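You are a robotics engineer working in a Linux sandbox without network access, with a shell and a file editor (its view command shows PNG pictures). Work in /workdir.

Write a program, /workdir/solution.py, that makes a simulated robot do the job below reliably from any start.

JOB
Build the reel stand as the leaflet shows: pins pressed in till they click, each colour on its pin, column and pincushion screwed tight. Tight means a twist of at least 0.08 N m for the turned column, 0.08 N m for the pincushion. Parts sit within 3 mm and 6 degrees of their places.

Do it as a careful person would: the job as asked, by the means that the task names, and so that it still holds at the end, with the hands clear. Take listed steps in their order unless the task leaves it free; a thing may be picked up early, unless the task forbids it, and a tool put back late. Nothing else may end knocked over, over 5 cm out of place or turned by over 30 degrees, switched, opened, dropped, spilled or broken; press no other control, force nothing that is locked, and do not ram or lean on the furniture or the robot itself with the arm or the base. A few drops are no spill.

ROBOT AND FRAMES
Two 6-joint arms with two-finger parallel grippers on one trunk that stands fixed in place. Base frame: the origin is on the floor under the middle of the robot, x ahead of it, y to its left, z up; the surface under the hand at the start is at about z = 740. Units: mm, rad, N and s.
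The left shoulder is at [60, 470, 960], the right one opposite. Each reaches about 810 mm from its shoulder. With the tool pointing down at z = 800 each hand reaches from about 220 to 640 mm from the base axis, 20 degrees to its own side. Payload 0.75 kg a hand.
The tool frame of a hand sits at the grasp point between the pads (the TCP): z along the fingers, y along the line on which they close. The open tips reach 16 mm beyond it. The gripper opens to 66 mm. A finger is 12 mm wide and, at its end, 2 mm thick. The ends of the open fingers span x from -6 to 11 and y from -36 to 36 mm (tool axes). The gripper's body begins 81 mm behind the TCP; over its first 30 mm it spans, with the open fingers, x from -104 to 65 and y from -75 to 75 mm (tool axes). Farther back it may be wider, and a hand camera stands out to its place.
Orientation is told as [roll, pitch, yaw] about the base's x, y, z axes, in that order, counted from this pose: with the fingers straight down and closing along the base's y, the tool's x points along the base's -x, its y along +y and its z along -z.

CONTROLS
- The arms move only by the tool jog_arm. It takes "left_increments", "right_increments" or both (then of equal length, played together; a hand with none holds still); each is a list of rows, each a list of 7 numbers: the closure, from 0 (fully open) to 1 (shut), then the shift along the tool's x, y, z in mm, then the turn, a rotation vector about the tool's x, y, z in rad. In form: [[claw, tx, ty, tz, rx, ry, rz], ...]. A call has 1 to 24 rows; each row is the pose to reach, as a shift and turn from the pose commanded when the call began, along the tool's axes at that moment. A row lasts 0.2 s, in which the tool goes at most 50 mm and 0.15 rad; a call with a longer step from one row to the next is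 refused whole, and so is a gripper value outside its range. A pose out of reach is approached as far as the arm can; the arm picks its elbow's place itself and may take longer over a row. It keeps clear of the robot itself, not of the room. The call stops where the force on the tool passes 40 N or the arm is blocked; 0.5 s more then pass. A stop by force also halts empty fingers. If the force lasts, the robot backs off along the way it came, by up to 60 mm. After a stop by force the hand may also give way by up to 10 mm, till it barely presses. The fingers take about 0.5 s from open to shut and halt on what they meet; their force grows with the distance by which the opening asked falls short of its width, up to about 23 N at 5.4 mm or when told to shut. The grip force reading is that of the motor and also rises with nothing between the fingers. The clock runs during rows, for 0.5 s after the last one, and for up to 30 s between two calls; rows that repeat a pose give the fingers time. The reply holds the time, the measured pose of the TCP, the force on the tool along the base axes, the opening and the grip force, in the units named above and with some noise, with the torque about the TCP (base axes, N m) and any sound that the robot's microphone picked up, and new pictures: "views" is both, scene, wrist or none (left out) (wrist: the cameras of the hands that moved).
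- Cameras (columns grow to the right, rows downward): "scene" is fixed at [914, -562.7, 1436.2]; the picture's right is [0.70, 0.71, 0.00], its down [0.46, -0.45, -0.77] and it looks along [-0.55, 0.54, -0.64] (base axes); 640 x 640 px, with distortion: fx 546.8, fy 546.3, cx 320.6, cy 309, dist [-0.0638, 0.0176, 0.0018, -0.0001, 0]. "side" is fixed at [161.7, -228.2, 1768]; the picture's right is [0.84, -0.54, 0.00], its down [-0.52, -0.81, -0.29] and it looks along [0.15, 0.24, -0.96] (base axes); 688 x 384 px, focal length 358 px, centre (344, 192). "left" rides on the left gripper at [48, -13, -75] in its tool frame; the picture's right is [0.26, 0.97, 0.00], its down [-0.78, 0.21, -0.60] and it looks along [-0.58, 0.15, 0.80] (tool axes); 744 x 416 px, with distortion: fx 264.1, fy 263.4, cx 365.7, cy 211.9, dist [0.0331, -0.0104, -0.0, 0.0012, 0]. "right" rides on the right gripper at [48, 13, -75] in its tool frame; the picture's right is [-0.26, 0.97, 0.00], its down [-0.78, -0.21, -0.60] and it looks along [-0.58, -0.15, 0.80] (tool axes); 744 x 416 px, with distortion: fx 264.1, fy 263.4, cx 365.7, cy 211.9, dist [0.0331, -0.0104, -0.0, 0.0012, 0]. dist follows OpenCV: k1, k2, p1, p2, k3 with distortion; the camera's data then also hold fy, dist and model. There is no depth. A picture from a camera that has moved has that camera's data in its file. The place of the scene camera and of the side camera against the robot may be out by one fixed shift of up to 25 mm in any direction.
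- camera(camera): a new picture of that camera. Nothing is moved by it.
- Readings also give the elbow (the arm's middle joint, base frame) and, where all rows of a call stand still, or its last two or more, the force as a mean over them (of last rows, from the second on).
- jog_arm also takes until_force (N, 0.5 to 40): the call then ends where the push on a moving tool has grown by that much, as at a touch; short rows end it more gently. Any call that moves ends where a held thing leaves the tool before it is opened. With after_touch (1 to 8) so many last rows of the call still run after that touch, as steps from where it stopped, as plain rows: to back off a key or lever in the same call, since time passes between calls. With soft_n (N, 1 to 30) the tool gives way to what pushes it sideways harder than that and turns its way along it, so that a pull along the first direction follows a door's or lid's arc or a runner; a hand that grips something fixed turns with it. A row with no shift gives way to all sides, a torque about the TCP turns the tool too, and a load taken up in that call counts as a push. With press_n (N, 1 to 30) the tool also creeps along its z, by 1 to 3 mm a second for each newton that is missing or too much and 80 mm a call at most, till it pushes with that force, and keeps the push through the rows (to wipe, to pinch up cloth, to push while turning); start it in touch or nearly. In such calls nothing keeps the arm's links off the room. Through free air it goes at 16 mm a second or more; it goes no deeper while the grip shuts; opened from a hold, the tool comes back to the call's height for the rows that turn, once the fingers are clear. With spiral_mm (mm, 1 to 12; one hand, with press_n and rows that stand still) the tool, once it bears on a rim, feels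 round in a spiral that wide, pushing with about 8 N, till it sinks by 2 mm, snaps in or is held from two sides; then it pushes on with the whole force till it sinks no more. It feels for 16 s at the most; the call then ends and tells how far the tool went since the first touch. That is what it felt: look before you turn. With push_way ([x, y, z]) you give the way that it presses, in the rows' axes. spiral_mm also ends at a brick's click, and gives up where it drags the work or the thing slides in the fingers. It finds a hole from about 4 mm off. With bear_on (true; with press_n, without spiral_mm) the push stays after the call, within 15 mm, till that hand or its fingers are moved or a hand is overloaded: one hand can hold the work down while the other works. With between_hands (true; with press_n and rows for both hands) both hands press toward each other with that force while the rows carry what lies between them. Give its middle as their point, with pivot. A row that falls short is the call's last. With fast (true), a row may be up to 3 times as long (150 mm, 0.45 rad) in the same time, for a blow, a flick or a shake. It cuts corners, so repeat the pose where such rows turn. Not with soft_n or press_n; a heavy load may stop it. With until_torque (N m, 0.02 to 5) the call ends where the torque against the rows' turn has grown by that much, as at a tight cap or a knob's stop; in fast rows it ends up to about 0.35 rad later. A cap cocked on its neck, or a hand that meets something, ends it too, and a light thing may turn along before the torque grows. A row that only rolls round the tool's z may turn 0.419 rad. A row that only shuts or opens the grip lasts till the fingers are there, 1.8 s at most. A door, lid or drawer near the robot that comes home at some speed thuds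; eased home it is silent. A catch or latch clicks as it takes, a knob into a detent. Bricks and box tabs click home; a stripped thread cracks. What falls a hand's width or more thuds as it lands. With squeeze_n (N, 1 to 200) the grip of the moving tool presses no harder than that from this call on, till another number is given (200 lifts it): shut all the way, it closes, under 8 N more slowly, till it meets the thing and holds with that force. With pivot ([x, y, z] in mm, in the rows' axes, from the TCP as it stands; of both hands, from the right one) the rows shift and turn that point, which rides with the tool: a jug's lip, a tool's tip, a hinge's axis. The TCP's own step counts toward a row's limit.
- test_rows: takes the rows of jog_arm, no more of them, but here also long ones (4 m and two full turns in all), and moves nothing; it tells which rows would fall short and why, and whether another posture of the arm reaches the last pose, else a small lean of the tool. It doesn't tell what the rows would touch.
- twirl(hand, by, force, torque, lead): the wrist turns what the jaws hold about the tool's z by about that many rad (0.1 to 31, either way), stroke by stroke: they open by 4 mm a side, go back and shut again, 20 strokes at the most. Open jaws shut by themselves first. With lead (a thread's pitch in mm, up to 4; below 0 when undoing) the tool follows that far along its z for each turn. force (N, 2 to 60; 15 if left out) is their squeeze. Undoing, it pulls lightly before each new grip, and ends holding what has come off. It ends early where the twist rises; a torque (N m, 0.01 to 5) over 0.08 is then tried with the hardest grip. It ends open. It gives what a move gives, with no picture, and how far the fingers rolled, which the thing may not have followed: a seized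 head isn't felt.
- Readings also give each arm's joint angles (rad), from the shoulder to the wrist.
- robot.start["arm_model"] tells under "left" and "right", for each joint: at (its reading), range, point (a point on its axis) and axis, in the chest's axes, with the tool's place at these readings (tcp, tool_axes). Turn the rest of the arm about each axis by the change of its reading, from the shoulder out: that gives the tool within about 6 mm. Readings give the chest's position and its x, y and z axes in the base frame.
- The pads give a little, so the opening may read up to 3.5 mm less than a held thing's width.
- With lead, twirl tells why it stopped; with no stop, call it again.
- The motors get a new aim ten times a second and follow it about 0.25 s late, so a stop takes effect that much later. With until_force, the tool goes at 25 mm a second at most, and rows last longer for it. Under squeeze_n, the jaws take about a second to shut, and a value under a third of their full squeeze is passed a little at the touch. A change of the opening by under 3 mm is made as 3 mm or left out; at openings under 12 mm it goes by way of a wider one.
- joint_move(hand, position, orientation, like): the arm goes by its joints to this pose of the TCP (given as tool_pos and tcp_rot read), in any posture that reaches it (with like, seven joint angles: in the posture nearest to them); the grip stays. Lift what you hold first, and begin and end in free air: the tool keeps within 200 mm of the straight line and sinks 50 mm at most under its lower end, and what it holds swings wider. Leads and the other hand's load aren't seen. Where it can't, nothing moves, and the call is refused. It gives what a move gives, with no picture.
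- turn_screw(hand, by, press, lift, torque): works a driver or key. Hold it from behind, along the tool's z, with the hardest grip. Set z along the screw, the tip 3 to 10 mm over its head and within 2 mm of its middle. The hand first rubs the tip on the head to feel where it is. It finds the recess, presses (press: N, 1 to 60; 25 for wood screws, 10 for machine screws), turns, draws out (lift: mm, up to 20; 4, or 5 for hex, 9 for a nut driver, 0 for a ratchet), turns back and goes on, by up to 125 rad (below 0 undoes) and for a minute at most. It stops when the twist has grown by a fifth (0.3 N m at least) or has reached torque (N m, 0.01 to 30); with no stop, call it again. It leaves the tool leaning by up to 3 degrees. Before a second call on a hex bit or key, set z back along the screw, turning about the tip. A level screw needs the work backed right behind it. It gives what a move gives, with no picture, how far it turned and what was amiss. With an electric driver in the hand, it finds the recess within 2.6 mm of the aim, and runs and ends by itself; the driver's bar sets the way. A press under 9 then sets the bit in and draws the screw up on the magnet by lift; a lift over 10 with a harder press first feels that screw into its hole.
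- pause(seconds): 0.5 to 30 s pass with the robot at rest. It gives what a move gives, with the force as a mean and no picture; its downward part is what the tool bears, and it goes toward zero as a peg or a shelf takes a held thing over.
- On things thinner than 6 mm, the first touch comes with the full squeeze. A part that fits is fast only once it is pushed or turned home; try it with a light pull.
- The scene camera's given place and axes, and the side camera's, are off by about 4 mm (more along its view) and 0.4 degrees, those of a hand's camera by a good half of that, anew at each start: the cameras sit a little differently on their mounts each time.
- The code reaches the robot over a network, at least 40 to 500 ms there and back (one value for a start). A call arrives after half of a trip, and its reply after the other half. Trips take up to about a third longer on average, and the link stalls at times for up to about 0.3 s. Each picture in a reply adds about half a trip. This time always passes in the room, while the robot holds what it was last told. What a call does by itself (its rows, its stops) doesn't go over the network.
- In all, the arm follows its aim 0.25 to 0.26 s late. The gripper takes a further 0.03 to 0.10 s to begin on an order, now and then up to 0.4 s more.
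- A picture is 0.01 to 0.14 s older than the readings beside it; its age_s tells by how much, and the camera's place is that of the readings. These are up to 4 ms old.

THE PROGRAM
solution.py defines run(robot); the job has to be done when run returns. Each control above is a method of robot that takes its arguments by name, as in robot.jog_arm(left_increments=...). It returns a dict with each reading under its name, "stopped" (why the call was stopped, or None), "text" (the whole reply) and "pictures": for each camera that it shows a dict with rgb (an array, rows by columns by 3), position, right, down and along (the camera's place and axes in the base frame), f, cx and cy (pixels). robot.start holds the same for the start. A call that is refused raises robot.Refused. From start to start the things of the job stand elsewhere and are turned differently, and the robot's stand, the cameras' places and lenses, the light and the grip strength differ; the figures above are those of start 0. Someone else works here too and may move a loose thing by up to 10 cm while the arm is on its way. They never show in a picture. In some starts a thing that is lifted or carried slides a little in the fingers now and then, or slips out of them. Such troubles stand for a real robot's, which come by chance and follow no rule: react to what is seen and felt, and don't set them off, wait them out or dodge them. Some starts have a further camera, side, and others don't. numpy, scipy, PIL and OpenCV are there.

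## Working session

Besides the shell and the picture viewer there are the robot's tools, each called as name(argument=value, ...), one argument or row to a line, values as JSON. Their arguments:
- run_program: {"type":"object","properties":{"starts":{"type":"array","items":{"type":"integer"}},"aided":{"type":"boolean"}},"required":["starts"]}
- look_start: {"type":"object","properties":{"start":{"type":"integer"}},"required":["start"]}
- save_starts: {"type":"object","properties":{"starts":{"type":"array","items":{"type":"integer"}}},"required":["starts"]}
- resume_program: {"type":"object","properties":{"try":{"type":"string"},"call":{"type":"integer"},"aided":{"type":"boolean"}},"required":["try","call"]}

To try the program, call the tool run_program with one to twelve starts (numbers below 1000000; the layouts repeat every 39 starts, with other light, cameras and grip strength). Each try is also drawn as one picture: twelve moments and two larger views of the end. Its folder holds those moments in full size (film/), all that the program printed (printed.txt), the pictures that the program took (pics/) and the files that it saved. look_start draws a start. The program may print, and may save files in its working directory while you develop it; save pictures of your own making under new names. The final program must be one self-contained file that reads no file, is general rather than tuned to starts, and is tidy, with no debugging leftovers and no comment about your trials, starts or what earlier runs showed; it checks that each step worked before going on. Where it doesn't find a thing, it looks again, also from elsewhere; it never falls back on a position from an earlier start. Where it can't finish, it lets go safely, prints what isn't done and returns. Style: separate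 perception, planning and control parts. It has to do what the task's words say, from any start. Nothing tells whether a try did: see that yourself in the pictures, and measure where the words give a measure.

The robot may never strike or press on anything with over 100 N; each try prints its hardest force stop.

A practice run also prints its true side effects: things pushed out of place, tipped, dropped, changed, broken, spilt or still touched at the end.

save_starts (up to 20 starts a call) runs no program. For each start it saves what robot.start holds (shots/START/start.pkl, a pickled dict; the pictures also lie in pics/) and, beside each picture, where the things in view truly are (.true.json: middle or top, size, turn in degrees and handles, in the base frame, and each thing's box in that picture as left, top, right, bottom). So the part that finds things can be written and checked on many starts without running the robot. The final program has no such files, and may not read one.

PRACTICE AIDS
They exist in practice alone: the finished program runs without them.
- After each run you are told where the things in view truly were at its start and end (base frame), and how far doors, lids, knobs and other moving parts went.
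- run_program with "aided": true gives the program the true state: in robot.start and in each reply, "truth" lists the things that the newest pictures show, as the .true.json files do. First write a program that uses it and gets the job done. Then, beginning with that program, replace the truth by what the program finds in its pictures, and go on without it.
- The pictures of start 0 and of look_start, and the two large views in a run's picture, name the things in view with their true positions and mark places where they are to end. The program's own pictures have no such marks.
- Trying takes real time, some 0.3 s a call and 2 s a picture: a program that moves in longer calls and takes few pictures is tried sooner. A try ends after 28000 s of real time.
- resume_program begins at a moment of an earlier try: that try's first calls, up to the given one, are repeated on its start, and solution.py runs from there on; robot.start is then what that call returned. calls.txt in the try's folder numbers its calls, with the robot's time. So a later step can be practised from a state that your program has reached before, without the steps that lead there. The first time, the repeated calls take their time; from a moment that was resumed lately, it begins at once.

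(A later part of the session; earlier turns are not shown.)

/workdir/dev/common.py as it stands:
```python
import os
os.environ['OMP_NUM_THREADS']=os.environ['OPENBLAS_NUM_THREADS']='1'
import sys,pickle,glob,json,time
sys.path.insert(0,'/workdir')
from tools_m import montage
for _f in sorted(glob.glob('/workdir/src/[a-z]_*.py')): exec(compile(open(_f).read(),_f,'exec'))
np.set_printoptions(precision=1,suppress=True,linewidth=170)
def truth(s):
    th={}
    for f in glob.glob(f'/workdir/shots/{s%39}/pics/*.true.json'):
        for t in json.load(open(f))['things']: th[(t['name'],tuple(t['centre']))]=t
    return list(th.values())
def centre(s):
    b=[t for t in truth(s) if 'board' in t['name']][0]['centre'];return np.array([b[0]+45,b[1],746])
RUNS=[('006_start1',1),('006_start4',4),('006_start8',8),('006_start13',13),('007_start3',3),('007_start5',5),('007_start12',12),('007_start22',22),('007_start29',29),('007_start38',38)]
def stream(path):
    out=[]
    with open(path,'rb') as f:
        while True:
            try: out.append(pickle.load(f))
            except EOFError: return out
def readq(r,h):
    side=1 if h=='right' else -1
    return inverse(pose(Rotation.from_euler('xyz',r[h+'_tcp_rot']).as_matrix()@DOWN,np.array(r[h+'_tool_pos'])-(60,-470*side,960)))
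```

```bash
cd /workdir && cat src/f_job.py
```

```text
# ====================================================================================== THE JOB

THREAD_PITCH, THREAD_LENGTH = 1., 4.
TRIES_AT_A_HOLE, TRIES_AT_A_STEP = 8, 6
TIGHT = .17                     # N m: the twist that is asked for, on top of the joints' own friction


class Handler:
    """Finds, picks up and puts down the parts. places tells where those sit that are not simply loose."""

    def __init__(self, robot):
        self.robot, self.scene = robot, Scene()
        self.overview = Picture(robot.start['pictures']['scene'])
        board, _ = find_board(self.overview, self.scene.known())
        self.arms = [Arm(robot, name, board) for name in ('left', 'right')]
        self.busy, self.places, self.pictures, self.brought = None, {}, [], set()
        self.lay_out()

    def lay_out(self):
        """The pins' holders, and the places that the leaflet gives the pins and the other parts."""
        scene, base, tier = self.scene, self.scene.base, self.scene.tier
        self.holders = [Place(scene.board, shift(*at), HOLDER_TOP, 1.1) for at in HOLDERS]
        self.sockets = {colour: Place(base, shift(*socket_at(corner), PIN_SEAT), BOSS_TOP - PIN_SEAT, 1.)
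                        for colour, corner in LARGE_REELS.items()}
        rod, shoulder = scene.column.height - SHOULDER_OF_COLUMN, COLUMN_SEAT + SHOULDER_OF_COLUMN
        self.goals = {
            scene.column: Place(base, shift(z=COLUMN_SEAT), STUD_TOP - COLUMN_SEAT, 1.5, screwed=True),
            tier: Place(base, shift(z=shoulder), rod, 1.5),
            scene.thimble: Place(tier, shift(*peg_at(THIMBLE_CORNER), TIER_TOP), WOODEN_PEG_TOP - TIER_TOP, 2.),
            scene.cushion: Place(base, shift(z=shoulder + HUB_TOP), rod - HUB_TOP, 1.5, screwed=True)}
        for colour, corner in LARGE_REELS.items():
            pin_top = PIN_SEAT + scene.pins[0].height
            self.goals[scene.reels[colour]] = Place(base, shift(*socket_at(corner), BOSS_TOP), pin_top - BOSS_TOP)
        for colour, corner in SMALL_REELS.items():
            self.goals[scene.reels[colour]] = Place(tier, shift(*peg_at(corner), TIER_TOP), BRASS_PEG_TOP - TIER_TOP)

    def empty_holes(self):
        return [place for place in [*self.holders, *self.sockets.values()] if place not in self.places.values()]

    # ----- moving about

    def obstacles(self, *but):
        return surface(self.scene.known(*but))

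    @staticmethod
    def parked(arm):
        return inverse(pose(DOWN, (260, 40 * arm.side, 40)))

    def travel(self, arm, q, opening=None, look=True):
        """Takes the arm to a posture, once the other one is out of the way."""
        if self.busy not in (None, arm):
            self.travel(self.busy, self.parked(self.busy), look=False)
        self.busy = arm
        if not np.isfinite(q).all():
            raise Trouble(f'the {arm.name} arm cannot reach there')
        load = arm.load and envelope(arm.load, arm.in_hand)
        corners = plan_path(arm, q, max(arm.opening, opening or 0), self.obstacles(arm.load), load)
        if opening is not None:
            arm.claw = 1 - opening / FULL_OPENING
        arm.travel(corners, look)

    def travel_to(self, arm, tool, opening=None):
        self.travel(arm, arm.calibration.joints(tool), opening)

    # ----- finding the parts

    def view(self, target, distance, arms=None, avoid=()):
        """Takes a picture of the target with the hand that does it most easily."""
        plans = [(*plan_view(arm, np.array(target, float), distance, self.obstacles(), avoid), arm)
                 for arm in arms or self.arms]
        cost, q, arm = min(plans, key=lambda plan: plan[0] + .7 * (plan[2] is not self.busy))
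        if np.isfinite(cost):
            self.travel(arm, q, FULL_OPENING)
            self.pictures.append(self.scene.see(arm)[0])

    def survey(self):
        """Looks all over the mat with both hands and the fixed camera."""
        self.pictures = []
        for arm in self.arms:
            for x, y, distance in ((-40, 60, 290), (-130, 130, 250), (-130, 310, 250), (20, 260, 270)):
                self.view((x, -arm.side * y, 0), distance, [arm])
        self.pictures.append(self.overview)

    def begin(self):
        for arm in self.arms:
            picture = Picture(self.robot.start['pictures'][arm.name])
            arm.calibration.mount, _ = measure_mount(picture, arm.calibration.mount, arm.opening)
            arm.set_posture(self.parked(arm))
        self.survey()
        self.scene.easel.T = find_easel(self.pictures)
        for part in self.scene.parts:
            self.find(part)

    def find(self, part):
        """Searches the pictures at hand for a missing part: in the places made for it, then all over."""
        if part.T is None:
            others, options = self.scene.known(part), []
            seats = self.empty_holes() if part.slim else [self.goals[part]] if part in self.brought else []
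            for seat in seats:
                part.T = seat.T
                options.append((agreement(part, self.pictures, others), seat))
            share, seat = max(options, key=lambda option: option[0], default=(0, None))
            if share > .3:
                part.T, self.places[part] = seat.T, seat
            else:
                share, T, _ = search(part, self.pictures, others)
                part.T = T if share > .3 else None
        return part.T is not None

    def lose(self, part):
        if part.T is not None:
            part.last_seen, part.T = part.middle, None
        self.places.pop(part, None)
        self.scene.fitted.pop(part, None)

    def locate(self, part):
        """Looks for a missing part: round where it was, from several sides, and then everywhere."""
        if part.T is None and part.last_seen is not None:
            self.pictures = []
            for distance in (270, 220, 300):
                self.view(part.last_seen * (1, 1, .5), distance, avoid=[picture.eye for picture in self.pictures])
                if len(self.pictures) > 1 and self.find(part):
                    break
        if part.T is None:
            self.survey()
        if not self.find(part):
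            raise Trouble(f'the {part.name} is nowhere to be seen')

    def sight(self, arm, part, cov=None):
        """Measures a part in the hand's newest picture; it is lost if it is not where it should be.
        A pin in a hole can only stand upright there."""
        if part.slim and part in self.places:
            picture, edges_agree = self.scene.see(arm)[0], False
            part.T = self.places[part].T
        else:
            picture, result = self.scene.see(arm, {part: part.cov + spread(.3, .005) if cov is None else cov})
            edges_agree = result.counts[part] < 8 or result.qualities[part] > .25
        share = None if edges_agree else support(picture, part, self.scene.known(part))
        if share is not None and share < .2:
            self.lose(part)
            raise Trouble(f'the {part.name} is not where it was')

    # ----- picking up

    def close_in(self, arm, part, tool_for, tolerance=(1.5, 1., 1.5)):
        """Brings the open fingers round the part; tool_for() gives the pose for that, as now believed."""
        for _ in range(4):
            tool = tool_for()
            if (np.abs(carry(inv(arm.tool) @ tool, PAD) - PAD) < tolerance).all():
                break
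            arm.approach(tool, -14 * tool[:3, 2], look=True)
            self.sight(arm, part)

    def grasp(self, arm, part, look=False):
        arm.hold(0., look)
        if not max(part.grip_width - 7, 2.5) < arm.opening < part.grip_width + 3:
            raise Trouble(f'the fingers missed the {part.name}')

    def pick(self, part, hop):
        arm, scene, opening, place = hop.arm, self.scene, opening_for(part), self.places.get(part)
        self.travel_to(arm, hop.pick @ shift(z=-BACK_OFF), opening)
        if place:
            self.sight(arm, part, spread((.3, .3, .3), (.02, .02, .01)))
        else:
            picture, expected = scene.see(arm)[0], part.T
            share, T, cov = settle(part, picture, scene.known(part), part.middle * (1, 1, 0))
            part.T = expected
            if share < .3:
                self.lose(part)
                raise Trouble(f'the {part.name} is not where it was')
            part.T = T
            self.sight(arm, part, cov)
            change = twist_between(hop.seen_at, nearest_equal(part, part.T, hop.seen_at))
            if norm(change[:3]) > 12 or norm(change[3:]) > .25:
                raise Trouble(f'the {part.name} lies otherwise than it seemed')
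        grip = inv(hop.seen_at) @ hop.pick
        self.close_in(arm, part, lambda: off_the_floor(nearest_equal(part, part.T, hop.seen_at) @ grip, opening))
        self.grasp(arm, part, look=True)
        if part.slim:
            scene.see(arm)
        held = inv(arm.tool) @ nearest_equal(part, part.T, hop.seen_at)
        middle = carry(held, UP * part.grip_height) * (1, 0, 1)
        arm.load = part
        arm.in_hand = pose(aligned(held, unit(held[:3, 2] * (1, 0, 1)))[:3, :3], middle) @ shift(z=-part.grip_height)
        if not part.slim:
            self.see_load(arm)
        self.places.pop(part, None)
        scene.fitted.pop(part, None)
        arm.wanted = arm.q
        arm.glide(shift(z=place.entry + 3 if place else 6) @ arm.tool, pace=4)
        arm.glide(shift(z=36) @ arm.wanted_tool, look=True)
        self.see_load(arm)

    # ----- putting down

    def see_load(self, arm, slide=1.5, sway=.04, over_hole=False):
        """Measures how the load sits in the fingers, where it may have slid along its axis and swayed
        between the pads. Over a hole a pin's shiny foot cannot be told from what it mirrors."""
        part = arm.load
        if self.has_slipped_out(arm):
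            raise Trouble(f'the {part.name} slipped out')
        held, across = arm.tool @ arm.in_hand, arm.tool[:3, 1]
        axes = np.c_[np.cross(across, held[:3, 2]), across, held[:3, 2]]
        pivot = carry(arm.tool, PAD) - held[:3, 3]
        if part.slim:
            slip = spread((.15, .15, slide), (.008, sway, .01), axes, pivot)
            self.scene.see(arm, {part: slip}, part.skin[part.skin[:, 2] < 12] if over_hole else None)
        else:
            self.scene.see(arm, {part: spread((1, .25, 1.5), (.015, .04, .015), axes, pivot)})

    @staticmethod
    def has_slipped_out(arm):
        return arm.opening < max(arm.load.grip_width - 8, 2.5)

    @staticmethod
    def miss(arm, T):
        """How far the load's underside is from that of the pose T."""
        return (arm.tool @ arm.in_hand)[:3, 3] - T[:3, 3]

    @staticmethod
    def tool_for(arm, T):
        """The tool pose, nearest to the present one, that has the load at T."""
        return nearest_equal(arm.load, T, arm.tool @ arm.in_hand) @ inv(arm.in_hand)

    def plan_put(self, arm, place):
        return Station(arm.load, place, [arm], self.obstacles(arm.load), arm.in_hand).check().best()

    def line_up(self, arm, place, offset):
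        """Brings the load to just over its place, aside by the offset."""
        for k in range(6):
            tool = self.tool_for(arm, shift(*offset + UP * (place.entry + 3)) @ place.T)
            arm.approach(tool, 13 * UP, look=k == 0)
            if k == 0:
                self.see_load(arm, .3, .002, over_hole=True)
            aside = norm((self.miss(arm, place.T) - offset)[:2])
            if aside < .55 * place.capture ** .7 * max(1, k - 1):
                return
        raise Trouble(f'the {arm.load.name} cannot be brought over its place')

    def sink(self, arm, place):
        """Lowers the load till something bears it; gives how far from its seat it then is."""
        while True:
            before = self.miss(arm, place.T)
            free_run = 4 < before[2] < place.entry - 4.5 and not place.screwed and arm.lag < 2
            borne = arm.lower(np.clip(before[2] - 2.5, 3, 9) if free_run else 3, expected=before[2] < 1.5)
            if borne or before[2] < -8:
                return np.r_[before[:2], self.miss(arm, place.T)[2]]

    def put(self, arm, place):
        """Brings the load to its place and lowers it into it; gives how it is then held."""
        hold, groping = self.plan_put(arm, place), Groping(place.capture)
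        if not np.isfinite(hold.cost):
            raise Trouble(f'the {arm.load.name} cannot be put there as it is held')
        self.travel_to(arm, shift(z=place.entry + HEADROOM) @ hold.tool)
        self.see_load(arm, 2, .004, over_hole=True)
        if place is self.goals.get(arm.load):
            self.brought.add(arm.load)
        for _ in range(TRIES_AT_A_HOLE):
            self.line_up(arm, place, groping.next)
            miss = self.sink(arm, place)
            if miss[2] < (THREAD_LENGTH + 3 if place.screwed else 4.5):
                return hold
            groping.failed_at(miss)
            arm.glide(self.tool_for(arm, shift(z=place.entry + HEADROOM) @ place.T), look=True, pace=6)
            self.see_load(arm, .3, .03, over_hole=True)
        raise Trouble(f'the {arm.load.name} does not go in')

    def let_go(self, arm, place):
        part, arm.load = arm.load, None
        part.T = nearest_equal(part, place.T, arm.tool @ arm.in_hand) if place.entry else arm.tool @ arm.in_hand
        if place.entry:
            self.places[part] = place
        arm.relax(opening_for(part))

    def withdraw(self, arm):
        arm.glide(arm.wanted_tool @ shift(z=-BACK_OFF), look=True)

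    def relays(self, part):
        """The places where a part can wait for another grip."""
        return free_spots(part, self.scene.board, self.obstacles(part)) + (self.empty_holes() if part.slim else [])

    def plan(self, part, goal):
        start = self.places.get(part, Place(self.scene.board, part.T))
        relays = [place for place in self.relays(part) if place is not goal]
        return plan_hop(part, start, goal, relays, self.arms, self.obstacles(part))

    def recover(self):
        """After trouble: gets the hand free and empty."""
        arm = self.busy
        part = arm.load
        if part and self.has_slipped_out(arm):
            part.T, arm.load = arm.tool @ arm.in_hand, None
            self.lose(part)
        if not arm.load:
            arm.relax(min(arm.opening + 2 * FINGER_GAP, FULL_OPENING) if arm.claw == 1 else None)
        arm.retreat(50 * UP if arm.load else -BACK_OFF * arm.tool[:3, 2])
        if arm.load:
            places = sorted(self.relays(part), key=lambda place: norm(place.T[:3, 3] - arm.tool[:3, 3]))
            for place in places:
                if np.isfinite(self.plan_put(arm, place).cost):
                    self.put(arm, place)
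                    self.let_go(arm, place)
                    return self.withdraw(arm)
            raise Trouble(f'there is nowhere to put the {part.name} down')


class Builder(Handler):
    """Does the leaflet's steps and checks each of them."""

    def bring(self, part, goal):
        """Takes the part to the goal, by as many hops as it needs, and leaves the fingers round it."""
        for _ in range(4):
            self.locate(part)
            hop = self.plan(part, goal)
            if not np.isfinite(hop.cost):
                raise Trouble(f'no grip brings the {part.name} to its place')
            self.pick(part, hop)
            hold = self.put(hop.arm, hop.place)
            if hop.place is goal:
                return hold
            self.let_go(hop.arm, hop.place)
            self.withdraw(hop.arm)
        raise Trouble(f'the {part.name} does not get to its place')

    def set_in(self, part, goal):
        """Puts a part in its place, lets go and looks whether it sits there."""
        arm = self.bring(part, goal).arm
        self.let_go(arm, goal)
        self.withdraw(arm)
        self.sight(arm, part, spread((.5, .5, 2), (.02, .02, .05)))
        if not part.slim:
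            self.scene.fix(part, goal.holder)

    def press_home(self, pin, socket):
        """Presses the pin down with the shut fingertips till it clicks."""
        hold = plan_press(carry(pin.T, UP * pin.height), self.arms, self.obstacles(pin))
        arm = hold.arm

        def over(height):
            return pose(hold.tool[:3, :3], carry(pin.T, UP * pin.height) + UP * height) @ shift(*-FINGERTIPS)

        self.travel_to(arm, over(18), 0.)
        self.sight(arm, pin)
        for _ in range(4):
            arm.approach(over(3), 13 * UP)
            if norm((arm.tool - over(3))[:2, 3]) < 1:
                break
        arm.latched = False
        while not arm.lower(3, expected=(arm.tool - over(0))[2, 3] < 1.5) and (arm.tool - over(0))[2, 3] > -5:
            pass
        arm.wanted = arm.q
        for force in range(10, 39, 4):
            if arm.latched or (arm.tool - over(0))[2, 3] < -5:
                break
            arm.push(-UP * force)
        arm.push(np.zeros(3))
        arm.glide(over(25), look=True)
        self.sight(arm, pin)
        if not arm.latched:
            raise Trouble(f'{pin.name} did not click')
        self.scene.fix(pin, socket.holder)

    def fit_pin(self, socket):
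        pin = next((pin for pin, place in self.places.items() if place is socket), None)
        if pin is None:
            spare = [pin for pin in self.scene.pins if pin not in self.scene.fitted]
            for pin in spare:
                self.locate(pin)
            pin = min(spare, key=lambda pin: self.plan(pin, socket).cost)
            self.set_in(pin, socket)
        self.press_home(pin, socket)

    def stroke(self, arm, goal, arc):
        """Turns what the fingers hold clockwise by arc; gives the twist that it then resists with."""
        angles, arm.wanted = eased(int(arc / .11) + 3) * arc, arm.q
        arm.follow(arm.around(goal.T[:3, 3], arm.tool, -angles, -1 - THREAD_PITCH * angles / (2 * np.pi)))
        return arm.twist

    def screw_on(self, part, goal):
        """Sets a part on its thread and turns it, stroke by stroke, till it is down and tight."""
        if self.places.get(part) is not goal:
            hold = self.bring(part, goal)
            self.stroke(hold.arm, goal, hold.arc)
            height = self.miss(hold.arm, goal.T)[2]
            self.let_go(hold.arm, goal)
            part.T = shift(z=height) @ part.T
            self.withdraw(hold.arm)
        now = Place(goal.holder, inv(goal.holder.T) @ part.T, screwed=True)
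        _, arm, tool, arc = Station(part, now, self.arms, self.obstacles(part)).check().best()
        grip, play, tight = inv(now.T) @ tool, spread((.3, .3, .5), (.004, .004, .01)), 0
        self.travel_to(arm, tool @ shift(z=-BACK_OFF), opening_for(part))
        self.sight(arm, part, spread((.5, .5, 2), (.01, .01, .01)))
        for _ in range(int(2 * np.pi * (THREAD_LENGTH + 2) / THREAD_PITCH / arc) + 2):
            self.close_in(arm, part, lambda: nearest_equal(part, part.T, now.T) @ grip, (2.5, 2, 3))
            start = arm.tool
            self.grasp(arm, part)
            twist = self.stroke(arm, goal, arc)
            arm.relax(opening_for(part))
            turned = np.arctan2(*(start[:3, :3] @ arm.tool[:3, :3].T)[1::-1, 0]) % (2 * np.pi)
            angles = turned * (eased(int(turned / .11) + 4) - 1)
            arm.follow(arm.around(goal.T[:3, 3], nearest_equal(part, part.T, now.T) @ grip, angles, 0 * angles), look=True)
            self.sight(arm, part, play)
            tight = tight + 1 if twist > TIGHT and (part.T - goal.T)[2, 3] < 1.5 else 0
            if tight == 2:
                break
        self.withdraw(arm)
        if tight < 2:
            raise Trouble(f'the {part.name} does not get tight')
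        self.scene.fix(part, goal.holder)

    def attempt(self, name, step, *arguments):
        """Does a step, and again after trouble."""
        for _ in range(TRIES_AT_A_STEP):
            try:
                return step(*arguments)
            except Trouble as trouble:
                print(f'{name}: {trouble}')
                self.recover()
        raise Trouble(f'{name} did not work out')

    def steps(self):
        """The leaflet's steps, as (name, method, arguments)."""
        scene = self.scene
        for colour in sorted(LARGE_REELS, key=lambda colour: (-LARGE_REELS[colour][0], LARGE_REELS[colour][1])):
            yield f'pin for the {colour} reel', self.fit_pin, self.sockets[colour]
        large, small = ([scene.reels[colour] for colour in sorted(plan, key=lambda colour: -plan[colour][0])]
                        for plan in (LARGE_REELS, SMALL_REELS))
        for part in (scene.column, *large, scene.tier, *small, scene.thimble, scene.cushion):
            goal = self.goals[part]
            yield part.name, self.screw_on if goal.screwed else self.set_in, part, goal


def run(robot):
    builder = Builder(robot)
    builder.begin()
    for step in builder.steps():
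        builder.attempt(*step)
    builder.travel(builder.busy, builder.parked(builder.busy), look=False)
```

```bash
cd /workdir && cat dev/hook.py; cat dev/x5.py; cat build.sh dev/brief.sh dev/show.sh dev/edit.py
```

```text
# ---- development hook
import pickle, os, sys, time, traceback, copy, builtins
np.set_printoptions(precision=2, suppress=True, linewidth=200)
_LOG = open('dev.log', 'w')
def say(*a):
    builtins.print(*a, file=_LOG, flush=True)
def print(*a):
    say('PRINT', *a); builtins.print(*a)
class Proxy:
    def __init__(s, robot, n=0):
        s.r, s.start, s.Refused, s.n, s.things, s.origin = robot, robot.start, robot.Refused, n, [], None
        s.out = open('calls.pkl', 'wb'); s.note(robot.start); s.first = list(s.things)
    def note(s, r):
        s.last = r
        if r.get('truth'):
            t = r['truth']; s.things = t['things'] if isinstance(t, dict) else t
            s.watch()
            for t in s.things:
                if 'board' in t['name']: s.origin = np.array([t['centre'][0] + 45, t['centre'][1], 746])
    def watch(s):
        pass
    def __getattr__(s, name):
        def call(**k):
            if s.last['time'] > globals().get('TIME_CAP', 3000) or os.path.exists('/workdir/STOP'): raise TimeoutError('cap')
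            r = getattr(s.r, name)(**k); s.n += 1; s.note(r)
            pickle.dump((s.n, name, k, {a: b for a, b in r.items() if a != 'pictures'}), s.out); s.out.flush()
            if r.get('stopped') or r.get('heard'): say(f'#{s.n} {name} !!!', r.get('stopped'), r.get('heard'))
            return r
        return call
    def __reduce__(s): return (type(None), ())
PROXY = None
def START(): return int(os.getcwd().split('start')[-1].split('_')[0])
def true_name(part): return 'reel pin' if part.name.startswith('pin ') else ('large reel' if part.radius > 15 else 'small reel') if 'reel' in part.name else part.name
def true_of(part, things=None):
    ts = [t for t in things or PROXY.things if true_name(part) in t['name']]
    if not ts or PROXY.origin is None: return None
    t = min(ts, key=lambda t: norm(t['centre'] - PROXY.origin - (part.middle if part.T is not None else 0)))
    return t['centre'] - PROXY.origin, t['tilt'], t['yaw']
def versus(part):
    t = true_of(part)
    if t is None or part.T is None: return ''
    return f'err{(part.middle - t[0]).round(1)} tilt {np.degrees(np.arccos(np.clip(part.T[2, 2], -1, 1))):.0f}/{t[1]} yaw {np.degrees(np.arctan2(part.T[1, 0], part.T[0, 0])):.0f}/{t[2]:.0f}'
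def overlay(picture, bodies):
    im = cv2.resize(np.clip(picture.rgb * 1.25, 0, 255).astype(np.uint8)[..., ::-1], None, fx=2, fy=2, interpolation=cv2.INTER_CUBIC)
    for u, v in Edges(picture, bodies).uv: cv2.circle(im, (int((2 * u + .5) * 16), int((2 * v + .5) * 16)), 14, (0, 255, 0), -1, cv2.LINE_AA, 4)
    return im
def snap(scene): return {b.name: (b.T, b.cov) for b in [scene.base, scene.easel] + scene.parts}
_see = Scene.see
def see(self, arm, free=None, ignored=None):
    os.makedirs('see', exist_ok=True); t0 = time.process_time(); tag = f'see/{PROXY.n:04d}'
    while os.path.exists(tag + '.pkl'): tag += 'b'
    pickle.dump(dict(poses=snap(self), cal=arm.calibration.__dict__, q=arm.q, opening=arm.opening, name=arm.name, load=arm.load and arm.load.name,
                     in_hand=arm.in_hand, free={p.name: c for p, c in (free or {}).items()}, fitted={p.name: (h.name, l) for p, (h, l) in self.fitted.items()},
                     shot={a: b for a, b in arm.reply['pictures'][arm.name].items() if a != 'rgb'}), open(tag + '.pkl', 'wb'))
    tool, held, before = arm.tool, arm.in_hand, {p: p.T for p in free or {}}
    picture, r = _see(self, arm, free, ignored)
    o = f'#{PROXY.n} see {arm.name[0]} q{r.quality:.2f} n{sum(r.counts.values()):.0f} tool{twist_between(tool, arm.tool)[:3].round(1)} base{self.base.T[:2, 3].round(1)}'
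    for p in free or {}:
        d = twist_between(held, arm.in_hand) if p is arm.load else twist_between(before[p], p.T)
        o += f' | {p.name} q{r.qualities[p]:.2f} n{r.counts[p]:.0f} d{d[:3].round(1)} {np.degrees(d[3:]).round(1)} z{p.T[2, 3]:.1f} {versus(p)}'
    if arm.load and arm.load not in (free or {}): o += f' | held {versus(arm.load)}'
    say(o)
    return picture, r
Scene.see = see
def others(): return ' '.join(f"{t['name'][-6:]}:{t['yaw']:.0f}" for t in PROXY.things if t['name'][-4:] in ('tier', 'foot', 'lumn', 'hion'))
_follow = Arm.follow
_MOVES = open('moves.pkl', 'wb')
def follow(self, path, look=False, **k):
    q0, trim = self.q, self.trim.copy()
    _follow(self, path, look, **k)
    who = sys._getframe(1)
    while who.f_code.co_name in ('glide', 'lower'): who = who.f_back
    who = who.f_code.co_name
    pickle.dump(dict(n=PROXY.n, name=self.name, q0=q0, path=np.array(path), aim=self.aim, q=self.q, trim=trim, kind=who, load=self.load and self.load.name), _MOVES); _MOVES.flush()
    more = f' twist{self.twist:.2f} {others()}' if who in ('stroke',) else ''
    say(f'#{PROXY.n} t{self.reply["time"]:.0f} {who} {self.name[0]} err{(self.tool - self.calibration.tool(path[-1]))[:3, 3].round(1)} F{np.round(self.reply[self.name + "_contact_force"]).astype(int)} open{self.opening}' + more)
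Arm.follow = follow
def traced(cls, name, tell):
    old = getattr(cls, name)
    def new(self, *a, **k):
        t0 = time.process_time(); r = old(self, *a, **k); say(f'>> {name}', tell(self, r, *a), f'{time.process_time() - t0:.1f}s'); return r
    setattr(cls, name, new)
traced(Handler, 'sink', lambda b, r, arm, place: f'{arm.load.name} miss{r} entry {place.entry:.1f}')
traced(Handler, 'line_up', lambda b, r, arm, place, off: f'miss{b.miss(arm, place.T)} offset{off[:2]}')
traced(Handler, 'plan', lambda b, r, part, goal: f'{part.name} cost {r.cost:.1f} ' + (f'{r.arm.name} pitch {np.degrees(np.arcsin(-r.pick[2, 0])):.0f} to {r.place.T[:3, 3]}' if r.arm else ''))
traced(Handler, 'plan_put', lambda b, r, arm, place: f'cost {r.cost:.1f} pitch {np.degrees(np.arcsin(-r.tool[2, 0])):.0f} arc {np.degrees(r.arc):.0f}')
traced(Handler, 'find', lambda b, r, part: f'{part.name} {part.T is not None and part.middle} {versus(part)}')
_search, _settle = search, settle
def search(part, *a, **k):
    r = _search(part, *a, **k); say('search', part.name, f'{r[0]:.2f}'); return r
def settle(part, *a, **k):
    r = _settle(part, *a, **k)
    if sys._getframe(1).f_code.co_name == 'pick': say('settle', part.name, f'{r[0]:.2f}')
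    return r
_support = support
def support(picture, part, others):
    r = _support(picture, part, others)
    if sys._getframe(1).f_code.co_name == 'sight': say('support', part.name, r and round(r, 2))
    return r
_survey = Handler.survey
def survey(b):
    _survey(b)
    if not os.path.exists('survey.pkl'):
        pickle.dump([{**p.__dict__, 'rgb': np.clip(p.rgb + .5, 0, 255).astype(np.uint8)} for p in b.pictures], open('survey.pkl', 'wb'))
Handler.survey = survey
def checkpoint(b, tag):
    os.makedirs('state', exist_ok=True); objs, ids = [], {}
    def enc(o):
        if isinstance(o, (Body, Lathe, Hull, Place, Arm, Calibration, Scene, Handler)):
            if id(o) not in ids:
                ids[id(o)] = len(objs); objs.append(None)
                objs[ids[id(o)]] = type(o).__name__, {k: enc(v) for k, v in o.__dict__.items() if k not in ('robot', 'reply', 'pictures', 'overview')}
            return ('@obj', ids[id(o)])
        if isinstance(o, dict): return ('@dict', [(enc(k), enc(v)) for k, v in o.items()])
        if isinstance(o, list): return [enc(v) for v in o]
        if isinstance(o, set): return ('@set', [enc(v) for v in o])
        if type(o) is tuple: return ('@tuple', [enc(v) for v in o])
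        return o
    enc(b); pickle.dump((PROXY.n, objs), open(f'state/{tag}.pkl', 'wb')); say(f'CHECKPOINT {tag} call {PROXY.n}')
def restore(path, robot=None):
    n, objs = pickle.load(open(path, 'rb')); made = [globals()[c].__new__(globals()[c]) for c, _ in objs]
    def dec(o):
        if type(o) is tuple: return made[o[1]] if o[0] == '@obj' else {dec(k): dec(v) for k, v in o[1]} if o[0] == '@dict' else {dec(v) for v in o[1]} if o[0] == '@set' else tuple(dec(v) for v in o[1])
        return [dec(v) for v in o] if isinstance(o, list) else o
    for m, (_, d) in zip(made, objs): m.__dict__.update({k: dec(v) for k, v in d.items()})
    b = made[0]; b.robot, b.pictures = PROXY, []
    if PROXY:
        PROXY.n = n
        for a in b.arms: a.robot, a.reply = PROXY, PROXY.start
    return b
_attempt = Builder.attempt
def attempt(b, name, *a):
    try: checkpoint(b, name.replace(' ', '_'))
    except Exception: say(traceback.format_exc())
    say(f'========== {name} t{PROXY.last["time"]:.0f} cpu{time.process_time():.0f}'); return _attempt(b, name, *a)
Builder.attempt = attempt
_recover = Handler.recover
def recover(b):
    say(traceback.format_exc()); return _recover(b)
Handler.recover = recover
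_run = globals().get('run')
def run(robot):
    global PROXY
    PROXY = Proxy(robot)
    try: (globals().get('experiment') or _run)(PROXY)
    except Exception: say(traceback.format_exc()); builtins.print(traceback.format_exc()[-400:])
    say('END cpu', time.process_time(), 't', PROXY.last['time'])
TRIES_AT_A_STEP, TIME_CAP = 3, 1200
def seed(b):
    for part in (b.scene.column, b.scene.thimble, b.scene.tier):
        t = true_of(part, PROXY.first)
        if t and (part.T is None or norm(part.middle - t[0]) > 10):
            say('SEEDED', part.name, t)
            if t[1] < 5: part.T = shift(*t[0] - UP * part.height / 2) @ spin(np.radians(t[2] + 90))
            else:
                picture = max(b.pictures, key=lambda p: p.shows(p.project(t[0])) * p.f / norm(t[0] - p.eye))
                part.T = settle(part, picture, b.scene.known(part), t[0] * (1, 1, 0))[1]; say(versus(part))
def experiment(robot):
    b = Builder(robot); b.begin(); seed(b)
    steps = list(b.steps())
    for step in steps[:9] if START() // 39 % 2 == 0 else steps[4:5] + steps[9:]:
        try: b.attempt(*step)
        except Trouble as t:
            print('GIVEN UP', t)
            if step[0] in ('column', 'upper tier') or b.busy.load: break
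    checkpoint(b, 'end')
    b.travel(b.busy, b.parked(b.busy), look=False)
#!/bin/bash
# build.sh [dev files...]: joins the parts into solution.py
cd /workdir
python - "$@" <<'P'
import sys,glob
s='\n\n'.join(open(f).read() for f in sorted(glob.glob('src/[a-z]_*.py')))
for f in sys.argv[1:]: s+='\n\n'+open(f).read()
open('solution.py','w').write(s)
P
python -c "import ast;ast.parse(open('/workdir/solution.py').read())" && wc -l solution.py
#!/bin/bash
# brief.sh RUN...: the main events
for r in "$@"; do echo "## $r"; grep -E "^=====|^PRINT|>> sink|>> plan_put|!!!|SEEDED|^END|^settle|Error" /workdir/runs/$r/dev.log | sed -E 's/ [0-9.]+s$//; s/ entry.*//; s/>> //' | tr '\n' ';' | sed 's/;=====*/\n=/g'; echo; done
#!/bin/bash
# show.sh RUN 'from' 'to' : log between two patterns
awk "/$2/{on=1} on{print} on&&/$3/&&!/$2/{exit}" /workdir/runs/$1/dev.log | grep -vE "^  |^Traceback|^$|^CHECK|^support|<run_path>|^>> find pin" | sed -E 's/ [0-9.]+s$//; s/ +/ /g; s/\[ /[/g; s/ \]/]/g; s/-0\.([] ])/0\1/g; s/0\.([] ])/0\1/g' | cut -c1-200
class F:
    def __init__(s,n): s.p='/workdir/src/'+n if '/' not in n else n; s.s=open(s.p).read()
    def rep(s,a,b):
        assert s.s.count(a)==1,(s.s.count(a),a); s.s=s.s.replace(a,b); open(s.p,'w').write(s.s); return s
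    def between(s,a,b,new):
        i=s.s.index(a); j=s.s.index(b,i+1) if b else len(s.s); s.s=s.s[:i]+new+s.s[j:]; open(s.p,'w').write(s.s); return s
```

View /workdir/start0/pics/000_scene.png

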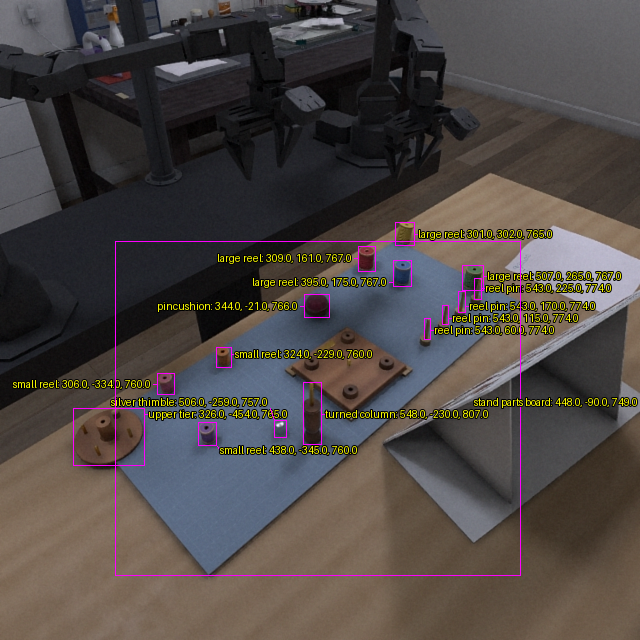

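```bash
cd /workdir && ls; ls v | head -50; ls runs; ls dev
```

```text
build.sh
dev
mon.sh
pics
runs
shots
solution.py
src
start0
tools_m.py
v
a.png
a0.png
a1.png
a2.png
b.png
b_models_refined.py
ba2.pkl
found_015_start0.pkl
found_015_start4.pkl
found_015_start51.pkl
found_015_start64.pkl
found_016_start21.pkl
found_016_start39.pkl
found_016_start4.pkl
found_016_start47.pkl
found_016_start59.pkl
found_016_start64.pkl
found_016_start8.pkl
found_017_start2.pkl
found_017_start23.pkl
found_017_start42.pkl
found_017_start47.pkl
found_017_start51.pkl
found_017_start56.pkl
found_017_start59.pkl
found_017_start65.pkl
mon.txt
posed1.pkl
posed12.pkl
posed13.pkl
posed22.pkl
posed29.pkl
posed3.pkl
posed38.pkl
posed4.pkl
posed5.pkl
posed8.pkl
q1.txt
q2.txt
q3a.txt
q3b.txt
r1.txt
src_before_ctx3
src_before_ctx4
src_before_ctx5
src_before_ctx6
tk1.pkl
003_start3
004_start0
005_start0
006_start1
006_start13
006_start4
006_start8
007_start12
007_start22
007_start29
007_start3
007_start38
007_start5
008_start1
008_start4
009_start1
009_start4
010_start0
010_start12
011_start12
012_start12
013_start12
013_start129
013_start51
013_start90
014_start12
014_start51
014_start90
015_start0
015_start4
015_start51
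015_start64
016_start21
016_start39
016_start4
016_start47
016_start59
016_start64
016_start8
017_start2
017_start23
017_start42
017_start47
017_start51
017_start56
017_start59
017_start65
ba.pkl
ba.py
ba2.json
ba2.py
brief.sh
c1.py
carries.py
common.py
data.py
drift.py
e1.py
e2.py
edit.py
f1.py
f2.py
f3.py
f4.py
f5.py
finger.pkl
fric.py
g1.py
g2.py
g3.py
g4.py
g5.py
g6.py
geo.py
hook.py
jumps.py
k1.py
kerr.pkl
kerr.py
kerr2.pkl
kerr2.py
lf.py
lf2.py
lib0.py
lib1.py
mat.npy
p1.py
p2.py
pins.py
q1.py
q2.py
q3.py
r1.py
r2.py
r3.py
r4.py
replay.py
s1.py
s2.py
show.sh
side.py
strokes.py
sv.py
sv1.py
sv2.py
sv3.py
sv4.py
sv5.py
t1.py
t2.py
th1.py
th2.py
tk1.py
tr.py
v1.py
v2.py
ve.py
x1.py
x2.py
x3.py
x4.py
x5.py
```

```bash
cd /workdir; ls pics; cat dev/replay.py; sed -n 1,60p runs/017_start47/printed.txt; ls runs/017_start47
```

```text
exec(open('/workdir/dev/common.py').read())
class Mock(Arm):
    def __init__(s): pass
CALLS={}
def calls_of(run):
    if run not in CALLS: CALLS[run]={c[0]:c[3] for c in stream(f'/workdir/runs/{run}/calls.pkl')}
    return CALLS[run]
PICS={}
def load_see(run,n,tag=''):
    calls=calls_of(run); run=f'/workdir/runs/{run}'
    d=pickle.load(open(f'{run}/see/{n:04d}{tag}.pkl','rb')); sc=Scene()
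    by={x.name:x for x in [sc.base,sc.easel]+sc.parts}
    for k,(T,cov) in d['poses'].items(): by[k].T,by[k].cov=T,cov
    sc.holders={by[k]:by[h[0] if isinstance(h,tuple) else h] for k,h in d.get('fitted',{}).items()}; sc.by=by
    a=Mock(); a.calibration=Calibration.__new__(Calibration); a.calibration.__dict__=d['cal']
    a.q,a.opening,a.name,a.in_hand,a.load=d['q'],d['opening'],d['name'],d['in_hand'],by.get(d['load'])
    a.claw=d.get('claw',1 if a.load else .5)
    if n in calls: a.q=readq(calls[n],a.name); a.truth=calls[n].get('truth')
    if run not in PICS: PICS[run]=[(f,json.load(open(f))['position']) for f in sorted(glob.glob(f'{run}/pics/*.json')) if not f.endswith('true.json')]
    fs=[f for f,p in PICS[run] if f.endswith(a.name+'.json') and np.allclose(p,d['shot']['position'],atol=.06)]
    f=fs[0].replace('.json','.png')
    a.reply=dict(pictures={a.name:dict(d['shot'],rgb=cv2.imread(f)[...,::-1].copy())})
    return sc,a,{by[k]:c for k,c in d['free'].items()}
def sees(run): return sorted({int(os.path.basename(f)[:4]) for f in glob.glob(f'/workdir/runs/{run}/see/*.pkl')})
def overlay(picture,bodies,z=2,box=None,gain=1.3,dots=True,**k):
    im=cv2.resize(np.clip(picture.rgb*gain,0,255).astype(np.uint8)[...,::-1],None,fx=z,fy=z,interpolation=cv2.INTER_CUBIC)
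    if dots:
        for u,v in Edges(picture,bodies,**k).uv: cv2.circle(im,(int((z*u+(z-1)/2)*16),int((z*v+(z-1)/2)*16)),14,(0,255,0),-1,cv2.LINE_AA,4)
    return im if box is None else im[max(box[1],0)*z:box[3]*z,max(box[0],0)*z:box[2]*z]
def rendered(picture,bodies,z,box,gain=1.3):
    uv=picture.grid(1/z,box[:2],box[2:]); return np.clip(picture.render(bodies,uv)[2][...,::-1]*gain,0,255).astype(np.uint8)
upper tier: the right arm was stopped: stopped in row 7 (right hand): the held thing left the tool; the commanded pose is now the measured one
thimble: the thimble does not go in
calls.pkl
calls.txt
dev.log
film
film.png
moves.pkl
pics
printed.txt
see
solution.py
state
survey.pkl
```

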